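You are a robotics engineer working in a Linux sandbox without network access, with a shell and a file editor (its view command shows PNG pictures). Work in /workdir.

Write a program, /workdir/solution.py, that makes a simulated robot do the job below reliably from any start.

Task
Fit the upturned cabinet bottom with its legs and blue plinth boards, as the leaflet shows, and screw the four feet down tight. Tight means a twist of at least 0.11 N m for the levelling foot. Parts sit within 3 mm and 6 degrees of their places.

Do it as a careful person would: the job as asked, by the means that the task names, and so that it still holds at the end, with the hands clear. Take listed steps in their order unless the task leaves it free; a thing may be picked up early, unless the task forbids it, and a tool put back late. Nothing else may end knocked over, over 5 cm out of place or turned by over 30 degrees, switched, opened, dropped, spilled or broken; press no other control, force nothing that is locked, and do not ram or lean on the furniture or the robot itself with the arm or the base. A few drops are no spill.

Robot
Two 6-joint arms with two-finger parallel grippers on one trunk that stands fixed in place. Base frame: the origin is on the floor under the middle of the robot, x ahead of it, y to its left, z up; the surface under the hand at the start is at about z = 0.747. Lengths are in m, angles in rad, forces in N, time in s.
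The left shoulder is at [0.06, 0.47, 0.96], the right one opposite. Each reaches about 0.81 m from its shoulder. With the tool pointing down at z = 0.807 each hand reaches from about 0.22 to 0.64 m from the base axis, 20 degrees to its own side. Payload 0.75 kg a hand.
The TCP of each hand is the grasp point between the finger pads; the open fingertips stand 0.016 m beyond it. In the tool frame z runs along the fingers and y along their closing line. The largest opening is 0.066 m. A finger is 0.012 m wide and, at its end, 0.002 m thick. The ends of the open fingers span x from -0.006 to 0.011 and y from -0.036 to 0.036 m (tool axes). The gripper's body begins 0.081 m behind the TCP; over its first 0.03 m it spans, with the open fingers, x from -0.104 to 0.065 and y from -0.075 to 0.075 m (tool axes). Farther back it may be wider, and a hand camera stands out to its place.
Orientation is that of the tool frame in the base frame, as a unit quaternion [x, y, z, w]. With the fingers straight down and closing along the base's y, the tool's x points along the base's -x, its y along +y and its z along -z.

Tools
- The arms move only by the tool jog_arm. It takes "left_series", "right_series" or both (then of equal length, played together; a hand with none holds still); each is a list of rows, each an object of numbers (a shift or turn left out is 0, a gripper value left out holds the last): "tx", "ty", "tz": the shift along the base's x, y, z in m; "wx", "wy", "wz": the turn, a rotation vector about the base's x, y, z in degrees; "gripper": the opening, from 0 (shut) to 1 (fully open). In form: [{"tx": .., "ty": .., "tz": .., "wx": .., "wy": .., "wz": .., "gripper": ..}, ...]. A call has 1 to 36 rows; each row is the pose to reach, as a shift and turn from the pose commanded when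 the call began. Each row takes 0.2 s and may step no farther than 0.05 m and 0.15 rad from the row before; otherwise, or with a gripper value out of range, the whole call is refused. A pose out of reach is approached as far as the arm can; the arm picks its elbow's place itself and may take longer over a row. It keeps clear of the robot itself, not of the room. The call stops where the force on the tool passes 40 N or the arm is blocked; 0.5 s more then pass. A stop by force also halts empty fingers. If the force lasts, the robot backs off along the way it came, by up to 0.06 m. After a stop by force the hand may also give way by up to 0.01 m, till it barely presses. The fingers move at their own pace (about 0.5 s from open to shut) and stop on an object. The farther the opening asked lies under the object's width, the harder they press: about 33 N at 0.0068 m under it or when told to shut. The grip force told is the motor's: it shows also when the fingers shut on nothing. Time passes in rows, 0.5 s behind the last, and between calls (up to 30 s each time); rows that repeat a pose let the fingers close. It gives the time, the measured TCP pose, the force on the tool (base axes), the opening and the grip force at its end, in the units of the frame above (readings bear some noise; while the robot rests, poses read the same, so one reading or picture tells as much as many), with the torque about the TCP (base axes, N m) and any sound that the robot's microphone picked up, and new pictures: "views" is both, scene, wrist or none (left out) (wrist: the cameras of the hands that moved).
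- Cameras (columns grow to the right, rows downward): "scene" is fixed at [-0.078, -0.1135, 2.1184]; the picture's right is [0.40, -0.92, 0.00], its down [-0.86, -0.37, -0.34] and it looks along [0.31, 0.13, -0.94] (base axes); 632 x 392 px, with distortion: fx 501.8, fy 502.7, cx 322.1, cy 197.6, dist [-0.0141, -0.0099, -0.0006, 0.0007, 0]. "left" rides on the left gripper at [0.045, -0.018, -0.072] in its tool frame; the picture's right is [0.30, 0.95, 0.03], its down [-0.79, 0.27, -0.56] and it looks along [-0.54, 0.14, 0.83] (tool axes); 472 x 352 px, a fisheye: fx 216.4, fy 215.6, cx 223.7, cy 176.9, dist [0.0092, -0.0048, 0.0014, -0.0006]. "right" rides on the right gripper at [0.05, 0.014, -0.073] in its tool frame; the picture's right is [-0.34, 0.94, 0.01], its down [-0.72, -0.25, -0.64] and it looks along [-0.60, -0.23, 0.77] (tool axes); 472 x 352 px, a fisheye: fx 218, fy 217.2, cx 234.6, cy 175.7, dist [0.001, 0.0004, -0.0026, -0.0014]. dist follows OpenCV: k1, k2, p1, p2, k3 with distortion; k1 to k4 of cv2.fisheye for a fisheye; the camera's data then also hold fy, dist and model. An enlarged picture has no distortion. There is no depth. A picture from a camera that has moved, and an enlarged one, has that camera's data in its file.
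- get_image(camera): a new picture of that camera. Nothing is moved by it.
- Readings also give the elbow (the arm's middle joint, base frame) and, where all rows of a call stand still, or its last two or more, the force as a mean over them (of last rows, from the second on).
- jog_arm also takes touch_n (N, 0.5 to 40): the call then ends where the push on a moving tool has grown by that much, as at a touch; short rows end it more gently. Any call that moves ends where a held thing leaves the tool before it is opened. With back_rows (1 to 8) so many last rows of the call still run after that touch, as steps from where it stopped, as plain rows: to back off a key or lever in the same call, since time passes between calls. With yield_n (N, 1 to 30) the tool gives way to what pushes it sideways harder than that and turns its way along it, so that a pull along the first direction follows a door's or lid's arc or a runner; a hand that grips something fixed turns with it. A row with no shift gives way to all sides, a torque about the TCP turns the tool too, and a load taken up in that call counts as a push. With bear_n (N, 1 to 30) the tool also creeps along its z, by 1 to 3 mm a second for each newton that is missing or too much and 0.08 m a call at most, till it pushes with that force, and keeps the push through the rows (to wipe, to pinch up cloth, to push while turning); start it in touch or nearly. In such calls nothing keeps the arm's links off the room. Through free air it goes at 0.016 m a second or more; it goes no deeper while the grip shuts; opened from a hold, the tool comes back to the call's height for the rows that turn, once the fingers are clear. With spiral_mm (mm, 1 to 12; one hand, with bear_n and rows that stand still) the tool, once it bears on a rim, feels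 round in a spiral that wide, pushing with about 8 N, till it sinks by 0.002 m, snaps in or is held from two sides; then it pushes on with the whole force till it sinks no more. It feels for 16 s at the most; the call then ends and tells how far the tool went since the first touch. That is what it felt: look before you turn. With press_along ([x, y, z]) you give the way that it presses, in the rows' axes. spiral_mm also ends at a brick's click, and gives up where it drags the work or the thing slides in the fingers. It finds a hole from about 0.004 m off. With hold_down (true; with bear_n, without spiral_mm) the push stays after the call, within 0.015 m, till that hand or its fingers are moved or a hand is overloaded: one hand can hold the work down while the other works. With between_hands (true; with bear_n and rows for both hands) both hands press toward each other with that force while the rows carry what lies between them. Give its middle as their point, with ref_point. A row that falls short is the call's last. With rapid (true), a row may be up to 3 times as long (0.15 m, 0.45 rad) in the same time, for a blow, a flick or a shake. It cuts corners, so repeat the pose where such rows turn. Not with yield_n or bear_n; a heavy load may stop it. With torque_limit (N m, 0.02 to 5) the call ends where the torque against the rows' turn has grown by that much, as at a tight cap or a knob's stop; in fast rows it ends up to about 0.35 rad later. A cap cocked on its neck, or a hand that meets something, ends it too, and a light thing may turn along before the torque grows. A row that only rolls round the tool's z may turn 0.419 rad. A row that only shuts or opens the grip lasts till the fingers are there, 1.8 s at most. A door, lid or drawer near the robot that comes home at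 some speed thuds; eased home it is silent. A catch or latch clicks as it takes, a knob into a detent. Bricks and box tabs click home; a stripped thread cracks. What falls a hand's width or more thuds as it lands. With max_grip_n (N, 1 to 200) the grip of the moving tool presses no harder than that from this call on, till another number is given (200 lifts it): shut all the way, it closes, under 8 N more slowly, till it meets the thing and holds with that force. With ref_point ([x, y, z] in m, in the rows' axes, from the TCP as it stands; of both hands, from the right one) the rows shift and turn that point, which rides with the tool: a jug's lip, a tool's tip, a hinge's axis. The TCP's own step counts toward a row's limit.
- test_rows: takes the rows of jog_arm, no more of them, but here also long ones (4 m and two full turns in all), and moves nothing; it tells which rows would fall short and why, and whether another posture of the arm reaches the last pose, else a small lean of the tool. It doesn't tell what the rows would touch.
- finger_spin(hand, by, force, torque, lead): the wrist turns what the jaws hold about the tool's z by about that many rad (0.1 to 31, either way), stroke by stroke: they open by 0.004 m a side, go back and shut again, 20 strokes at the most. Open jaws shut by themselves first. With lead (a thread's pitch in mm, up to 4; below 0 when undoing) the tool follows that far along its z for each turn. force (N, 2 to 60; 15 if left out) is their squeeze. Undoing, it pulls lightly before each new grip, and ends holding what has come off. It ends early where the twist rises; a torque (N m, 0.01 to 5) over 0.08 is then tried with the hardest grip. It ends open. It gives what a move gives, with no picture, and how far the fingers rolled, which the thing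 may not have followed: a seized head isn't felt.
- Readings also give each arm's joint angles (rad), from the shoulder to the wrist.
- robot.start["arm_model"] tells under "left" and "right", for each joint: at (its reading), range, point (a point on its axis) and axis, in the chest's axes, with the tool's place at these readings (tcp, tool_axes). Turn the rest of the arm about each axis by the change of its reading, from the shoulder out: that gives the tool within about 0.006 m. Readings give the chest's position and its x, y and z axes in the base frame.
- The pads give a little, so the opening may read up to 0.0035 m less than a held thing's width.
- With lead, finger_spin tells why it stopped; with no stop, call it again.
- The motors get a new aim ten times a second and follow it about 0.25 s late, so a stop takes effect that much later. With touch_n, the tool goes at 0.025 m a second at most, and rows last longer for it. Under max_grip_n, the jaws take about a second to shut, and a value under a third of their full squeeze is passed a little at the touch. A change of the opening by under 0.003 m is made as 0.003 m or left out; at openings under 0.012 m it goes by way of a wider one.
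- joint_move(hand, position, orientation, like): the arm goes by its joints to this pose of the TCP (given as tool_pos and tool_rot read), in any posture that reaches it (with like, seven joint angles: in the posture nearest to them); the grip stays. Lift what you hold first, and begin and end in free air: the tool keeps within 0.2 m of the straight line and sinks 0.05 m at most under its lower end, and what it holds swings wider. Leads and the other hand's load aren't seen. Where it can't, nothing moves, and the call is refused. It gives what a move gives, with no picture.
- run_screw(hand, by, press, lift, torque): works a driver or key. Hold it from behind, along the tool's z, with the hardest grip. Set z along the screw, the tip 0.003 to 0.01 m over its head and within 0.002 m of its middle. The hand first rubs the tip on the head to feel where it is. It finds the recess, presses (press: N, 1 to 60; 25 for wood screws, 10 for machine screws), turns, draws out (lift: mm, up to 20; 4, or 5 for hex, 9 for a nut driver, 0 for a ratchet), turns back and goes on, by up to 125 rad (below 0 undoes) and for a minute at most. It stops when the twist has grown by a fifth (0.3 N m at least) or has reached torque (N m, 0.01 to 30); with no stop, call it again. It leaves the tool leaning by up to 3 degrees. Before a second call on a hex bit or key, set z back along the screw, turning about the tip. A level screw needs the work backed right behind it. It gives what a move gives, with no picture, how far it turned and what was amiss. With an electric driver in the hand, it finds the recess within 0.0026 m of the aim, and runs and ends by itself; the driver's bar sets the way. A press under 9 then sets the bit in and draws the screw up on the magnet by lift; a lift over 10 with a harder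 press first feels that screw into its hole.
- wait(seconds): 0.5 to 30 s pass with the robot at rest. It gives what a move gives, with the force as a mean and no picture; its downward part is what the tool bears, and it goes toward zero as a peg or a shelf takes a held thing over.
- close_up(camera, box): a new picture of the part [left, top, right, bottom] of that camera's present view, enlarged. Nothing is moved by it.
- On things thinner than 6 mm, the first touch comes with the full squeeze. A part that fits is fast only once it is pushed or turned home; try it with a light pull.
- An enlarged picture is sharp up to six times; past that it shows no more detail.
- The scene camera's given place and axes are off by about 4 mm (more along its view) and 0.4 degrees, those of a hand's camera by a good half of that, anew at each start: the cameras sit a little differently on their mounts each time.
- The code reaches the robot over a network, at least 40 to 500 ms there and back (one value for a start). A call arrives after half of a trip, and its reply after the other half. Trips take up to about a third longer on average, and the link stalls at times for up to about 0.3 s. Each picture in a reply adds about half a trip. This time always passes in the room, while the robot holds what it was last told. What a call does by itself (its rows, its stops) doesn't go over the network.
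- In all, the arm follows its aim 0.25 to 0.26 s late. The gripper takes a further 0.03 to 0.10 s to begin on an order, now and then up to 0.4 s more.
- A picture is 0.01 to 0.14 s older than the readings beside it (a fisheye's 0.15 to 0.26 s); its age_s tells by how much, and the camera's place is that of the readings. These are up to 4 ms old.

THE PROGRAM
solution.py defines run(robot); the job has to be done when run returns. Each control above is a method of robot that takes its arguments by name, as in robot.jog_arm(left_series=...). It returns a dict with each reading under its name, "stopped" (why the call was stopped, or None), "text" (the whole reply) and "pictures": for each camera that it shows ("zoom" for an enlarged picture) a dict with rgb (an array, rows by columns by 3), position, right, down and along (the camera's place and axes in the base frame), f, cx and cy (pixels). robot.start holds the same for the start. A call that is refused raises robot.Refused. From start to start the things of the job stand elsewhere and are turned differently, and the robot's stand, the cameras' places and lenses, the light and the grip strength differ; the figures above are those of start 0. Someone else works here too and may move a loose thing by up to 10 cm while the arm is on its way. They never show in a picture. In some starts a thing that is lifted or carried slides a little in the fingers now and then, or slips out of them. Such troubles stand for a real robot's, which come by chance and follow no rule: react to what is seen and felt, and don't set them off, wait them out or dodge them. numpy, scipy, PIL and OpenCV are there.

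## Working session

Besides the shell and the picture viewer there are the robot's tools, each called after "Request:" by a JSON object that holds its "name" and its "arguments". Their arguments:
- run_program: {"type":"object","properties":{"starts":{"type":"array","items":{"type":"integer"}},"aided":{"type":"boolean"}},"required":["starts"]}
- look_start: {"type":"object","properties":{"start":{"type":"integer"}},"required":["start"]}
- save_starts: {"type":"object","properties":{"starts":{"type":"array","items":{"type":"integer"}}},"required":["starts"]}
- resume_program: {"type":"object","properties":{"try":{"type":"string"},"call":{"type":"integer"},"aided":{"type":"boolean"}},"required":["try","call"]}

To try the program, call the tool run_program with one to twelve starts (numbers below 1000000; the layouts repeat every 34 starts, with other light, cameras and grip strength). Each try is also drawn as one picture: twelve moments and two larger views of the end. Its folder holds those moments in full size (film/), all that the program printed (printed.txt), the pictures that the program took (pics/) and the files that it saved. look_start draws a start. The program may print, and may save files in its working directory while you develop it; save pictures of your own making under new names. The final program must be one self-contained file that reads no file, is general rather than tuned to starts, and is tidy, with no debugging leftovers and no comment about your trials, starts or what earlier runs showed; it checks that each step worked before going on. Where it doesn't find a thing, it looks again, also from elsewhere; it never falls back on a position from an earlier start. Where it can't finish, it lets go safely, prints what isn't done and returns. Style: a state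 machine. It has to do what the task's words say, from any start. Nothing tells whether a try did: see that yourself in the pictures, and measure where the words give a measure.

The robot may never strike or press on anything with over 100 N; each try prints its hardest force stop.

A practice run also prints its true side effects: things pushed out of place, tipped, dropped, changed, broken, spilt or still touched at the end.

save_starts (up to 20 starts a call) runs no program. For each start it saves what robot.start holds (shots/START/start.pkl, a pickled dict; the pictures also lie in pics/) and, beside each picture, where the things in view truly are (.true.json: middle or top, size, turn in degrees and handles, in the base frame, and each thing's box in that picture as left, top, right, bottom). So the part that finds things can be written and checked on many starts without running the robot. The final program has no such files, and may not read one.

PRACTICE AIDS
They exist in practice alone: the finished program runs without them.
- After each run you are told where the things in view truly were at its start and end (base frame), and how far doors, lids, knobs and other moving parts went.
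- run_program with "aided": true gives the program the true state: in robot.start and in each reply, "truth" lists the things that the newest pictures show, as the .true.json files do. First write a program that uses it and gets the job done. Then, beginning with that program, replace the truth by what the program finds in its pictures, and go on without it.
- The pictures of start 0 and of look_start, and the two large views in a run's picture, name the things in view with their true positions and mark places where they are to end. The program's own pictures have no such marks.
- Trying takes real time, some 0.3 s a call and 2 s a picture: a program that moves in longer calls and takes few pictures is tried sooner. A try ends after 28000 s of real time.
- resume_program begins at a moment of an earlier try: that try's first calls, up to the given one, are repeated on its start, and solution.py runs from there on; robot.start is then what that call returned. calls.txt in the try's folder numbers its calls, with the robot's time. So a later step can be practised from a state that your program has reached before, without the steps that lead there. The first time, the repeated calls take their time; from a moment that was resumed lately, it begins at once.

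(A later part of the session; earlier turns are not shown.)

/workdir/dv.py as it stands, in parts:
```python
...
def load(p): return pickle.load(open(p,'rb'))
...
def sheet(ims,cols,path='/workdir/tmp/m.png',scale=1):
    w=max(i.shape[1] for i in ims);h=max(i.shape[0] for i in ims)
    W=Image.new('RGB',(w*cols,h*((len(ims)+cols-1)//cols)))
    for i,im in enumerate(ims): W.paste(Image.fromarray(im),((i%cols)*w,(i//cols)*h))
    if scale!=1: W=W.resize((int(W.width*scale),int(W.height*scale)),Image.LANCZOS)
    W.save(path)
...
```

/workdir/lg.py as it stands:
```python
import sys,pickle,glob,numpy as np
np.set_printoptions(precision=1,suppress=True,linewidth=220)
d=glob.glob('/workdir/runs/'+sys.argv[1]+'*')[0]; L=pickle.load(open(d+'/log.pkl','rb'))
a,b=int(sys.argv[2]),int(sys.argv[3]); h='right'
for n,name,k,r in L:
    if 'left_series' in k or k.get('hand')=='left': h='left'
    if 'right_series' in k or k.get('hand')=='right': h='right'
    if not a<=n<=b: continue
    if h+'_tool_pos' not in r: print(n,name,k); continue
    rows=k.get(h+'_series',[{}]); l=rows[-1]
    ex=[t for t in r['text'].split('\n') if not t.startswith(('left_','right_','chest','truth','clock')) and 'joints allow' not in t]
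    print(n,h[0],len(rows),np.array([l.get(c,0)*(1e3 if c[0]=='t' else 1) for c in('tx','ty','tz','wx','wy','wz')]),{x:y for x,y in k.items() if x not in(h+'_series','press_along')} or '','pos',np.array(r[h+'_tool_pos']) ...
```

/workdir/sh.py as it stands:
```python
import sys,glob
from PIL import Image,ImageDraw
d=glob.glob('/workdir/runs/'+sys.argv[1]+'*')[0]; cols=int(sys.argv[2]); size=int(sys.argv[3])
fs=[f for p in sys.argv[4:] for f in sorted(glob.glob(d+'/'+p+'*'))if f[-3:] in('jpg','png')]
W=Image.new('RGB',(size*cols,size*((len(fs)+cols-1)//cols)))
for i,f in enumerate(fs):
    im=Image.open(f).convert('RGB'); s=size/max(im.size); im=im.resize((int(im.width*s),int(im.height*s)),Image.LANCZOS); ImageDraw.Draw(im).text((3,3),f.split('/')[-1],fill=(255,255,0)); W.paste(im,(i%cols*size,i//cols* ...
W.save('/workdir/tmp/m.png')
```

```bash
cd /workdir && python3 sh.py 016 3 540 186_ 199_ 20?_ 21?_ 22?_; python3 lg.py 016 186 210 | cut -c1-170
```

```text
186 close_up {'camera': 'right', 'box': [145, 52, 304, 211]}
187 r 4 [  0.6   0.5 -31.6   0.1   0.3   0.9]  pos [ 428.8 -213.   800.8] F [-1.4 -2.4 14.4] M [0.06, 0.54, 0.03] w 54.8 0N 
188 r 2 [0. 0. 0. 0. 0. 0.]  pos [ 429.3 -213.4  800.8] F [-3.6 -1.1 17. ] M [-0.24, 0.29, -0.32] w 38.2 33N 
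189 r 5 [ 7.1  2.3 49.9  1.2 -1.9 -1.3]  pos [ 428.6 -215.   829.4] F [ 1.5  0.  -4.1] M [0.05, -0.03, 0.05] w 38.0 33N 
190 r 5 [-1.8 -4.4 95.6 -0.3 -0.3 -1.2]  pos [ 430.3 -215.5  923.3] F [ 0.1 -0.2 -3.6] M [0.04, -0.09, 0.03] w 38.0 33N 
191 r 7 [ -5.4 188.1  -3.4  -0.5   0.   15.5]  pos [429.2 -28.3 927.3] F [ -9.5 -11.2  -1.8] M [0.04, -0.06, 0.01] w 38.0 33N 
192 r 2 [ -1.4  -1.3 -33.   -0.7   0.5  -0.5]  pos [428.3 -30.9 890.8] F [7.1 8.  1.1] M [-0.06, 0.05, 0.05] w 38.0 33N 
193 get_image {'camera': 'right'}
194 close_up {'camera': 'right', 'box': [138, 59, 310, 231]}
195 r 6 [-4.7  4.2 -8.1  0.9  0.3  0.7]  pos [424.5 -26.3 889.8] F [0.8 0.2 2.3] M [-0.12, 0.0, 0.04] w 38.0 33N 
196 r 6 [-0.2 -0.8 -5.6 -0.2  0.2 -0.2]  pos [425.1 -26.6 884.6] F [2.9 2.5 2.5] M [-0.09, -0.01, 0.07] w 38.0 33N 
197 r 6 [-0.6 -0.4 -0.7 -0.3  0.1  0.2]  pos [425.  -26.1 885.9] F [2.  1.4 1.8] M [-0.09, 0.04, 0.07] w 38.0 33N 
198 get_image {'camera': 'right'}
199 close_up {'camera': 'right', 'box': [136, 59, 313, 236]}
200 r 6 [-0.8 -0.2 -6.1 -0.2  0.1 -0.1]  pos [423.5 -26.1 880.5] F [1.5 1.1 1.9] M [-0.08, 0.02, 0.07] w 38.0 33N 
201 r 2 [ 6.6 -2.6  1.7  0.  -0.5 -0.1]  pos [423.7 -26.1 880. ] F [ -8.5 -10.3   1.8] M [0.09, -0.02, -0.11] w 38.0 33N 
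202 r 2 [-2.7 -2.6 -7.4 -0.8  0.8  0.3]  pos [423.5 -26.1 879.9] F [0.6 1.2 6.4] M [-0.06, 0.07, -0.03] w 38.0 33N 
203 r 3 [-0.4  5.  14.3  1.2 -1.1 -0.1]  pos [423.  -26.6 880.3] F [-1.2 -1.9  0.5] M [-0.04, 0.02, 0.02] w 38.0 33N 
204 get_image {'camera': 'right'}
205 close_up {'camera': 'right', 'box': [138, 63, 311, 236]}
206 r 2 [0. 0. 0. 0. 0. 0.]  pos [424.5 -25.9 880.3] F [5.  7.5 1.3] M [-0.04, -0.03, 0.02] w 49.0 0N 
207 r 19 [  0.    0.    0.  -11.2  -3.2 129.8]  pos [423.1 -27.7 871.6] F [ 4.1  4.9 -1.8] M [0.06, 0.03, -0.06] w 49.0 0N 
208 close_up {'camera': 'right', 'box': [123, 36, 325, 238]}
209 r 2 [0. 0. 0. 0. 0. 0.]  pos [423.3 -27.4 870.9] F [ 8.5 11.  -1.6] M [0.02, 0.04, -0.05] w 0.0 23N 
210 r 2 [ 0.  0. -4.  0.  0.  0.]  pos [423.3 -27.4 868.5] F [10.  11.7 -0.2] M [-0.1, 0.05, -0.06] w 0.0 23N 
```

View /workdir/tmp/m.png

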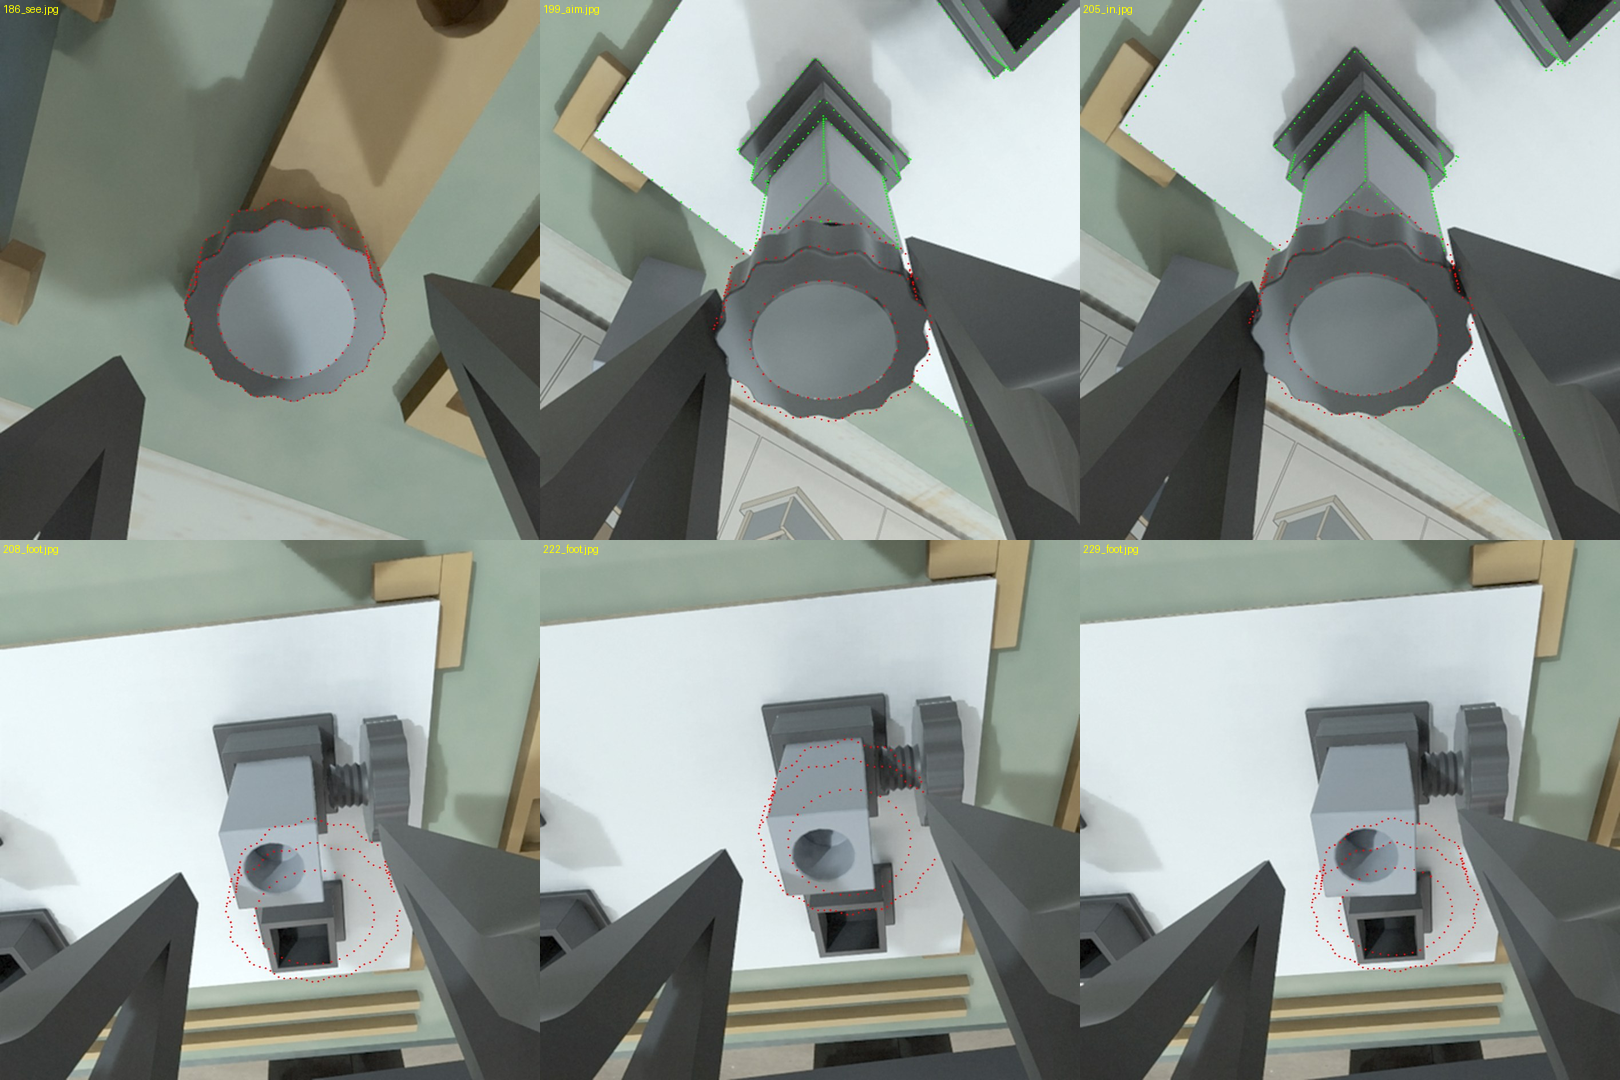

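```bash
cd /workdir && cat > tmp/q1.py <<'EOF'
exec(open('/workdir/dv.py').read())
import json
L=load('runs/008_start15/log.pkl')
for e in L:
    if e[1] in('scene','tile'):
        p=list(e[3]['pictures'].values())[0]; print(e[1],e[2],p['rgb'].shape,{k:np.round(v,3).tolist() for k,v in p.items() if k in('f','cx','cy','along')},p['rgb'].mean((0,1)))
for s in (0,34,4,38,5,39,17,18,23):
    st=load(f'shots/{s}/start.pkl'); p=st['pictures']['scene']; print(s,np.round(p['position'],2),np.round(p['along'],2),p['f'],p['rgb'].shape)
L=load('runs/016_start25/log.pkl')
for n,name,k,r in L[:30]:
    if name=='close_up': print(k,r['pictures']['zoom']['rgb'].shape,r['pictures']['zoom']['f'],list(r.keys()))
print(st.keys())
EOF
python3 tmp/q1.py
```

```text
scene {'camera': 'scene'} (392, 632, 3) {'along': [0.196, -0.024, -0.98], 'f': 495.1, 'cx': 300.1, 'cy': 204.7} [118.78 124.18 121.08]
tile {'camera': 'scene', 'box': [356, 150, 502, 241]} (389, 632, 3) {'along': [0.196, -0.024, -0.98], 'f': 2108.6, 'cx': -235.0, 'cy': 233.5} [87.37 92.92 83.57]
tile {'camera': 'scene', 'box': [266, 153, 416, 247]} (389, 632, 3) {'along': [0.196, -0.024, -0.98], 'f': 2047.2, 'cx': 146.3, 'cy': 213.9} [136.38 143.75 137.68]
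tile {'camera': 'scene', 'box': [177, 158, 327, 252]} (389, 632, 3) {'along': [0.196, -0.024, -0.98], 'f': 2045.3, 'cx': 515.0, 'cy': 193.2} [146.2  154.77 148.04]
tile {'camera': 'scene', 'box': [90, 164, 236, 255]} (389, 632, 3) {'along': [0.196, -0.024, -0.98], 'f': 2108.6, 'cx': 901.5, 'cy': 173.6} [144.15 154.16 148.84]
tile {'camera': 'scene', 'box': [351, 77, 491, 164]} (389, 632, 3) {'along': [0.196, -0.024, -0.98], 'f': 2203.6, 'cx': -224.0, 'cy': 570.9} [ 96.56 104.22  96.8 ]
tile {'camera': 'scene', 'box': [263, 80, 408, 169]} (389, 632, 3) {'along': [0.196, -0.024, -0.98], 'f': 2154.2, 'cx': 161.3, 'cy': 544.4} [125.38 136.1  132.77]
tile {'camera': 'scene', 'box': [177, 84, 322, 174]} (389, 632, 3) {'along': [0.196, -0.024, -0.98], 'f': 2136.7, 'cx': 534.6, 'cy': 522.1} [147.69 159.56 155.45]
tile {'camera': 'scene', 'box': [93, 90, 233, 177]} (389, 632, 3) {'along': [0.196, -0.024, -0.98], 'f': 2205.8, 'cx': 928.4, 'cy': 513.0} [153.42 165.34 158.78]
0 [-0.08 -0.11  2.12] [ 0.31  0.13 -0.94] 501.8 (392, 632, 3)
34 [0.06 0.45 2.12] [ 0.19 -0.26 -0.95] 527.4 (392, 632, 3)
4 [ 0.01 -0.96  1.54] [ 0.28  0.78 -0.56] 517.0 (392, 632, 3)
38 [ 0.05 -0.02  1.79] [ 0.32  0.04 -0.94] 502.1 (392, 632, 3)
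5 [0.11 0.18 1.84] [ 0.2  -0.1  -0.97] 451.4 (392, 632, 3)
39 [0.03 0.24 1.81] [ 0.29 -0.17 -0.94] 467.6 (392, 632, 3)
17 [-0.2  -0.31  1.34] [ 0.68  0.53 -0.51] 491.9 (392, 632, 3)
18 [-0.02  0.88  1.45] [ 0.33 -0.7  -0.63] 443.2 (392, 632, 3)
23 [-0.47  1.02  2.17] [ 0.44 -0.54 -0.72] 517.0 (392, 632, 3)
{'camera': 'right', 'box': [153, 37, 304, 188]} (472, 472, 3) 522.1 ['stopped', 'text', '2.51 times; it has an f, cx and cy of its own', 'pictures']
{'camera': 'right', 'box': [145, 52, 304, 211]} (472, 472, 3) 513.1 ['stopped', 'text', '2.47 times; it has an f, cx and cy of its own', 'pictures']
{'camera': 'right', 'box': [138, 59, 310, 231]} (472, 472, 3) 476.8 ['stopped', 'text', '2.29 times; it has an f, cx and cy of its own', 'pictures']
{'camera': 'right', 'box': [136, 59, 313, 236]} (472, 472, 3) 461.4 ['stopped', 'text', '2.22 times; it has an f, cx and cy of its own', 'pictures']
{'camera': 'right', 'box': [138, 63, 311, 236]} (472, 472, 3) 478.0 ['stopped', 'text', '2.30 times; it has an f, cx and cy of its own', 'pictures']
{'camera': 'right', 'box': [123, 36, 325, 238]} (472, 472, 3) 371.8 ['stopped', 'text', '1.79 times; it has an f, cx and cy of its own', 'pictures']
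dict_keys(['stopped', 'text', 'clock', 'left_tool_pos', 'left_tool_rot', 'left_force', 'left_torque', 'left_gripper_width', 'left_finger_force', 'left_joint angles', 'left_elbow', 'right_tool_pos', 'right_tool_rot', 'right_force', 'right_torque', 'right_gripper_width', 'right_finger_force', 'right_joint angles', 'right_elbow', 'chest position', 'chest axes', 'pictures', 'arm_model'])
```

```bash
cd /workdir && ls -la runs/00[78]*/*.pkl; cat > tmp/q2.py <<'EOF'
exec(open('/workdir/dv.py').read())
ims=[]
for s in (0,1,2,4,13,17,20,22,24,31):
    st=load(f'shots/{s}/start.pkl')
    print(s,st['left_tool_pos'],st['right_tool_pos'],st['left_tool_rot'])
    for h in('left','right'): ims.append(st['pictures'][h]['rgb'])
sheet(ims,4,scale=.9)
EOF
python3 tmp/q2.py; cat tr.py; ls shots/1 shots/1/pics
```

```text
-rw-r--r-- 1 agent agent  8161869 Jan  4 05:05 runs/007_start17/log.pkl
-rw-r--r-- 1 agent agent  8161780 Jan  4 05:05 runs/007_start20/log.pkl
-rw-r--r-- 1 agent agent  8161858 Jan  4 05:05 runs/007_start30/log.pkl
-rw-r--r-- 1 agent agent 38254916 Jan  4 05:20 runs/008_start15/log.pkl
-rw-r--r-- 1 agent agent 38249822 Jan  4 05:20 runs/008_start25/log.pkl
-rw-r--r-- 1 agent agent 38260100 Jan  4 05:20 runs/008_start8/log.pkl
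0 [0.3162, 0.1583, 1.0666] [0.2822, -0.0569, 1.0382] [0.002, 1.0, 0.009, -0.008]
1 [0.3424, 0.0856, 1.027] [0.3081, -0.1731, 1.0504] [0.003, 1.0, 0.01, -0.007]
2 [0.3519, 0.0121, 0.9725] [0.3373, -0.303, 1.1035] [0.004, 1.0, 0.011, -0.007]
4 [0.3377, 0.1043, 0.9939] [0.3348, -0.2514, 1.0925] [0.002, 1.0, 0.01, -0.008]
13 [0.3511, 0.0271, 0.9694] [0.3326, -0.2533, 1.0351] [0.003, 1.0, 0.011, -0.008]
17 [0.3889, 0.2588, 1.0457] [0.3436, -0.0738, 1.0124] [0.002, 1.0, 0.006, -0.009]
20 [0.2887, 0.0177, 1.0475] [0.3455, -0.3216, 1.0388] [0.002, 1.0, 0.011, -0.005]
22 [0.2721, 0.0977, 1.0762] [0.4058, -0.2444, 1.0314] [0.002, 1.0, 0.009, -0.005]
24 [0.4344, 0.3932, 1.0108] [0.35, -0.0187, 0.9604] [0.001, 1.0, 0.003, -0.011]
31 [0.3848, 0.161, 0.975] [0.3942, -0.4707, 1.0336] [0.002, 1.0, 0.009, -0.009]
import json,numpy as np
def things(s):
    th={}
    for c in ['scene','left','right']:
        for t in json.load(open(f'/workdir/shots/{s}/pics/000_{c}.true.json'))['things']:
            th[(t['name'],tuple(t['centre']))]=t
    return list(th.values())
shots/1:
pics
start.pkl

shots/1/pics:
000_left.json
000_left.png
000_left.true.json
000_right.json
000_right.png
000_right.true.json
000_scene.json
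000_scene.png
000_scene.true.json
```

View /workdir/tmp/m.png

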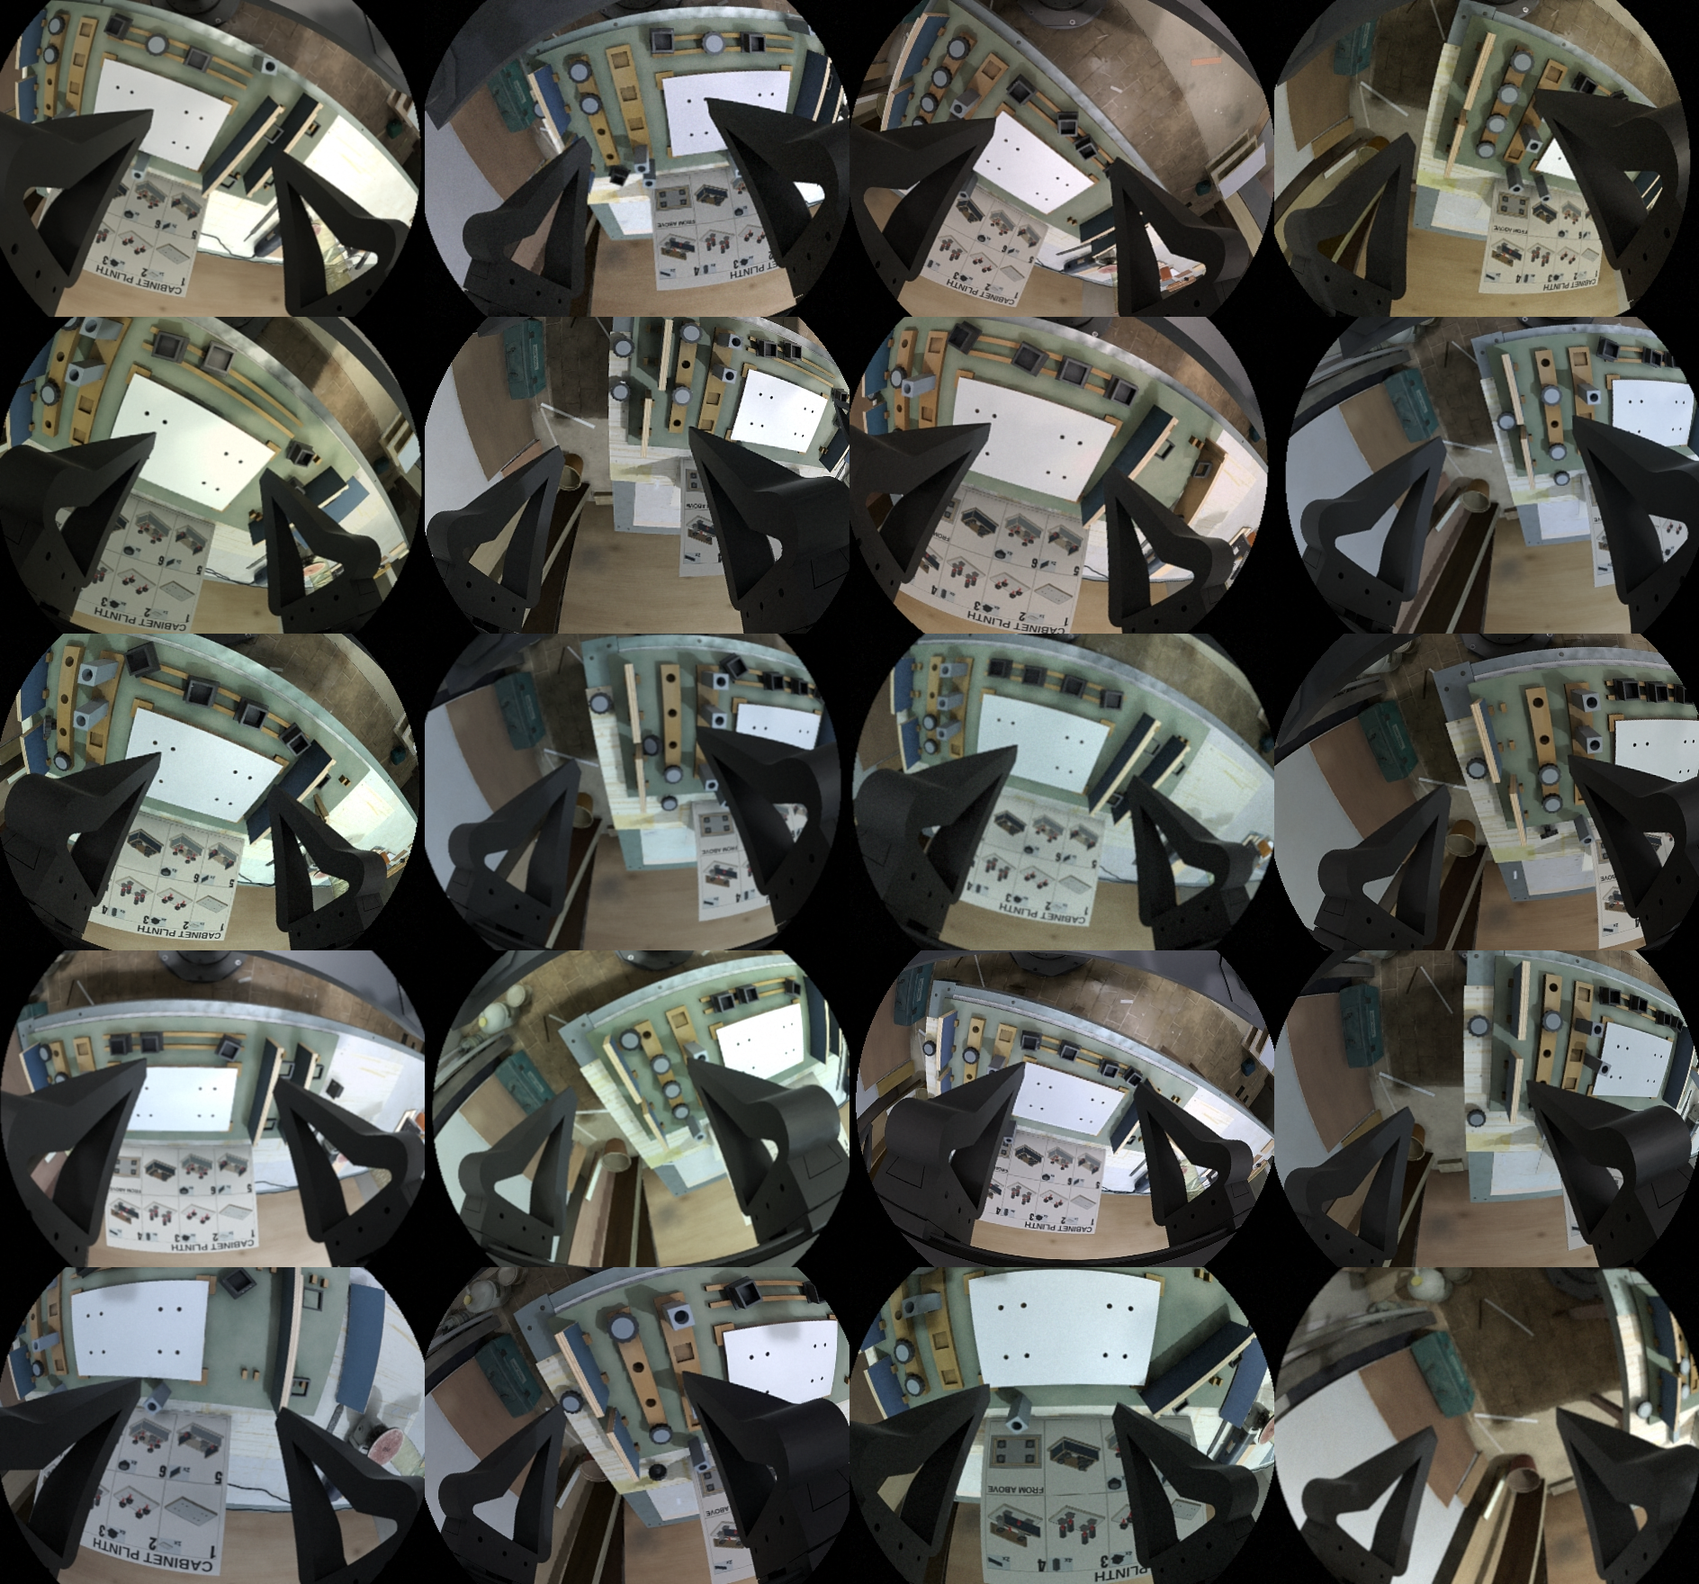

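```bash
cd /workdir && cat devlib.py; sed -n 1,40p tmp/e2.py; python3 -c "
import json;d=json.load(open('shots/1/pics/000_left.true.json'));print(d.keys());print(d['things'][0]);print(len(d['things']))
import pickle;p=pickle.load(open('shots/1/start.pkl','rb'));print({k:v for k,v in p['pictures']['left'].items() if k!='rgb'})"
```

```text
import numpy as np, pickle, time
from scipy.spatial.transform import Rotation as Rot
DOWN=np.diag([-1.,1,-1])
def Rz(a): return Rot.from_euler('z',a,degrees=True).as_matrix()
def Ry(a): return Rot.from_euler('y',a,degrees=True).as_matrix()
def Rx(a): return Rot.from_euler('x',a,degrees=True).as_matrix()
class Dev:
    def __init__(s,robot):
        s.robot=robot; s.last=robot.start; s.log=[]; s.cmd={h:s.pose(h) for h in ('left','right')}
    def pose(s,h): return np.array(s.last[h+'_tool_pos']),Rot.from_quat(s.last[h+'_tool_rot']).as_matrix()
    def call(s,name,tag=None,**k):
        r=getattr(s.robot,name)(**k)
        if 'left_tool_pos' in r or 'right_tool_pos' in r: s.last={**s.last,**r}
        s.log.append((name,tag,k,{**r,'cmd':dict(s.cmd)}))
        return r
    def rel(s,h,d,w=(0,0,0),g=None,step=0.03,hold=0,tag=None,**k):
        d=np.array(d,float); w=np.array(w,float)
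        n=int(max(1,np.ceil(np.linalg.norm(d)/step),np.ceil(np.linalg.norm(w)/7)))
        rows=[]
        for i in list(range(1,n+1))+[n]*hold:
            f=i/n
            row=dict(zip(['tx','ty','tz','wx','wy','wz'],[float(x) for x in np.r_[d*f,w*f]]))
            if g is not None: row['gripper']=g
            rows.append(row)
        p,R=s.cmd[h]; s.cmd[h]=(p+d,Rot.from_rotvec(np.radians(w)).as_matrix()@R)
        return s.call('jog_arm',tag=tag,**{h+'_series':rows},**k)
    def to(s,h,p,R,**k):
        p0,R0=s.cmd[h]
        return s.rel(h,np.array(p)-p0,np.degrees(Rot.from_matrix(R@R0.T).as_rotvec()),**k)
    def save(s,name='log.pkl'): pickle.dump(s.log,open(name,'wb'))
import sys; sys.path.insert(0,'/workdir')
import pickle,numpy as np
from camlib import *
from scipy.optimize import least_squares
np.set_printoptions(precision=2,suppress=True,linewidth=200)
data=[d for d in pickle.load(open('tmp/pnp.pkl','rb')) if d[0]=='left']
st=pickle.load(open('shots/6/start.pkl','rb')); am=st['arm_model']['left']
I=[0,1,3,4,5,6]
q0=np.array(am['at'])[I]; P0=np.array(am['point'])[I]+[0,0,.96]; A0=np.array(am['axis'])[I]; A0/=np.linalg.norm(A0,axis=1)[:,None]
def fk(q):
    R=np.eye(3);t=np.zeros(3);P=[];A=[]
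    for i in range(6):
        P.append(R@P0[i]+t);A.append(R@A0[i])
        Q=Rot.from_rotvec(A0[i]*(q[i]-q0[i])).as_matrix()
        t=t+R@(P0[i]-Q@P0[i]); R=R@Q
    return R@(np.array(am['tcp'])+[0,0,.96])+t,R@np.array(am['tool_axes']).T,np.array(P),np.array(A)
obs=[]
for t,c,W,uv,last in data:
    q=np.array(last['left_joint angles'])[I]; p,R,P,A=fk(q)
    pr=np.array(last['left_tool_pos']);Rr=Rot.from_quat(last['left_tool_rot']).as_matrix()
    print((p-pr)*1000,np.degrees(Rot.from_matrix(R@Rr.T).as_rotvec()), (Rr.T@(c.o-pr))*1000, np.degrees(Rot.from_matrix(Rr.T@c.R).as_rotvec()))
    f=lambda x:(c.pix((W-c.o-x[:3])@Rot.from_rotvec(x[3:]).as_matrix()@c.R)-uv).ravel()
    x=least_squares(f,np.zeros(6)).x
    obs.append((q,P,A,pr,Rr,c,c.o+x[:3],Rot.from_rotvec(x[3:]).as_matrix()@c.R))
c0=np.array([.444,.118,.772])
def res(x,sig,show=False):
    out=[]
    for q,P,A,pr,Rr,c,o,R in obs:
        tau=np.array([A[i]@np.cross((P[4]*.5+pr*.5)-P[i],[0,0,-1]) if i<4 else A[i]@np.cross(pr-P[i],[0,0,-1]) for i in range(6)])
        dq=x[:6]+x[6:12]*tau+x[22:28]*np.sin(q)+x[28:34]*np.cos(q)
        w=(A*dq[:,None]).sum(0)+Rr@x[15:18]; v=(np.cross(A,c.o-P)*dq[:,None]).sum(0)+Rr@x[12:15]
        oo=c0+(o-c0)*(1+x[21])+x[18:21]
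        e=np.r_[(c.o+v-oo)*1000,np.degrees(Rot.from_matrix(Rot.from_rotvec(w).as_matrix()@c.R@R.T).as_rotvec())]
        if show: print(e)
        out+=list(e*[1,1,1,5,5,5])
    return np.r_[out,x/sig]
for name,sg,ss in [('offs',1e-6,1e-6),('grav',.1,1e-6),('sin',.1,.03)]:
    sig=np.r_[[.05]*6,[sg]*6,[.003]*3,[.005]*3,[.01]*3,.01,[ss]*12]
    s=least_squares(res,np.zeros(34),args=(sig,),x_scale=sig)
    print(name,s.cost); res(s.x,sig,True); x=s.x
dict_keys(['time_s', 'things'])
{'name': 'leg socket', 'centre': [0.527, 0.259, 0.771], 'size': [0.046, 0.04, 0.036], 'yaw': 63.0, 'tilt': 0, 'foot_top_z': [0.754, 0.789], 'box': [281, 181, 293, 201]}
16
{'position': array([0.2969, 0.0749, 1.0976]), 'right': array([-0.3141,  0.9494, -0.0031]), 'down': array([0.7986, 0.2659, 0.54  ]), 'along': array([ 0.5135,  0.1671, -0.8416]), 'f': 208.0, 'cx': 235.0, 'cy': 180.7, 'fy': 207.2, 'dist': array([ 0.0198, -0.0028,  0.0015, -0.0005]), 'model': 'fisheye', 'age_s': 0.228}
```

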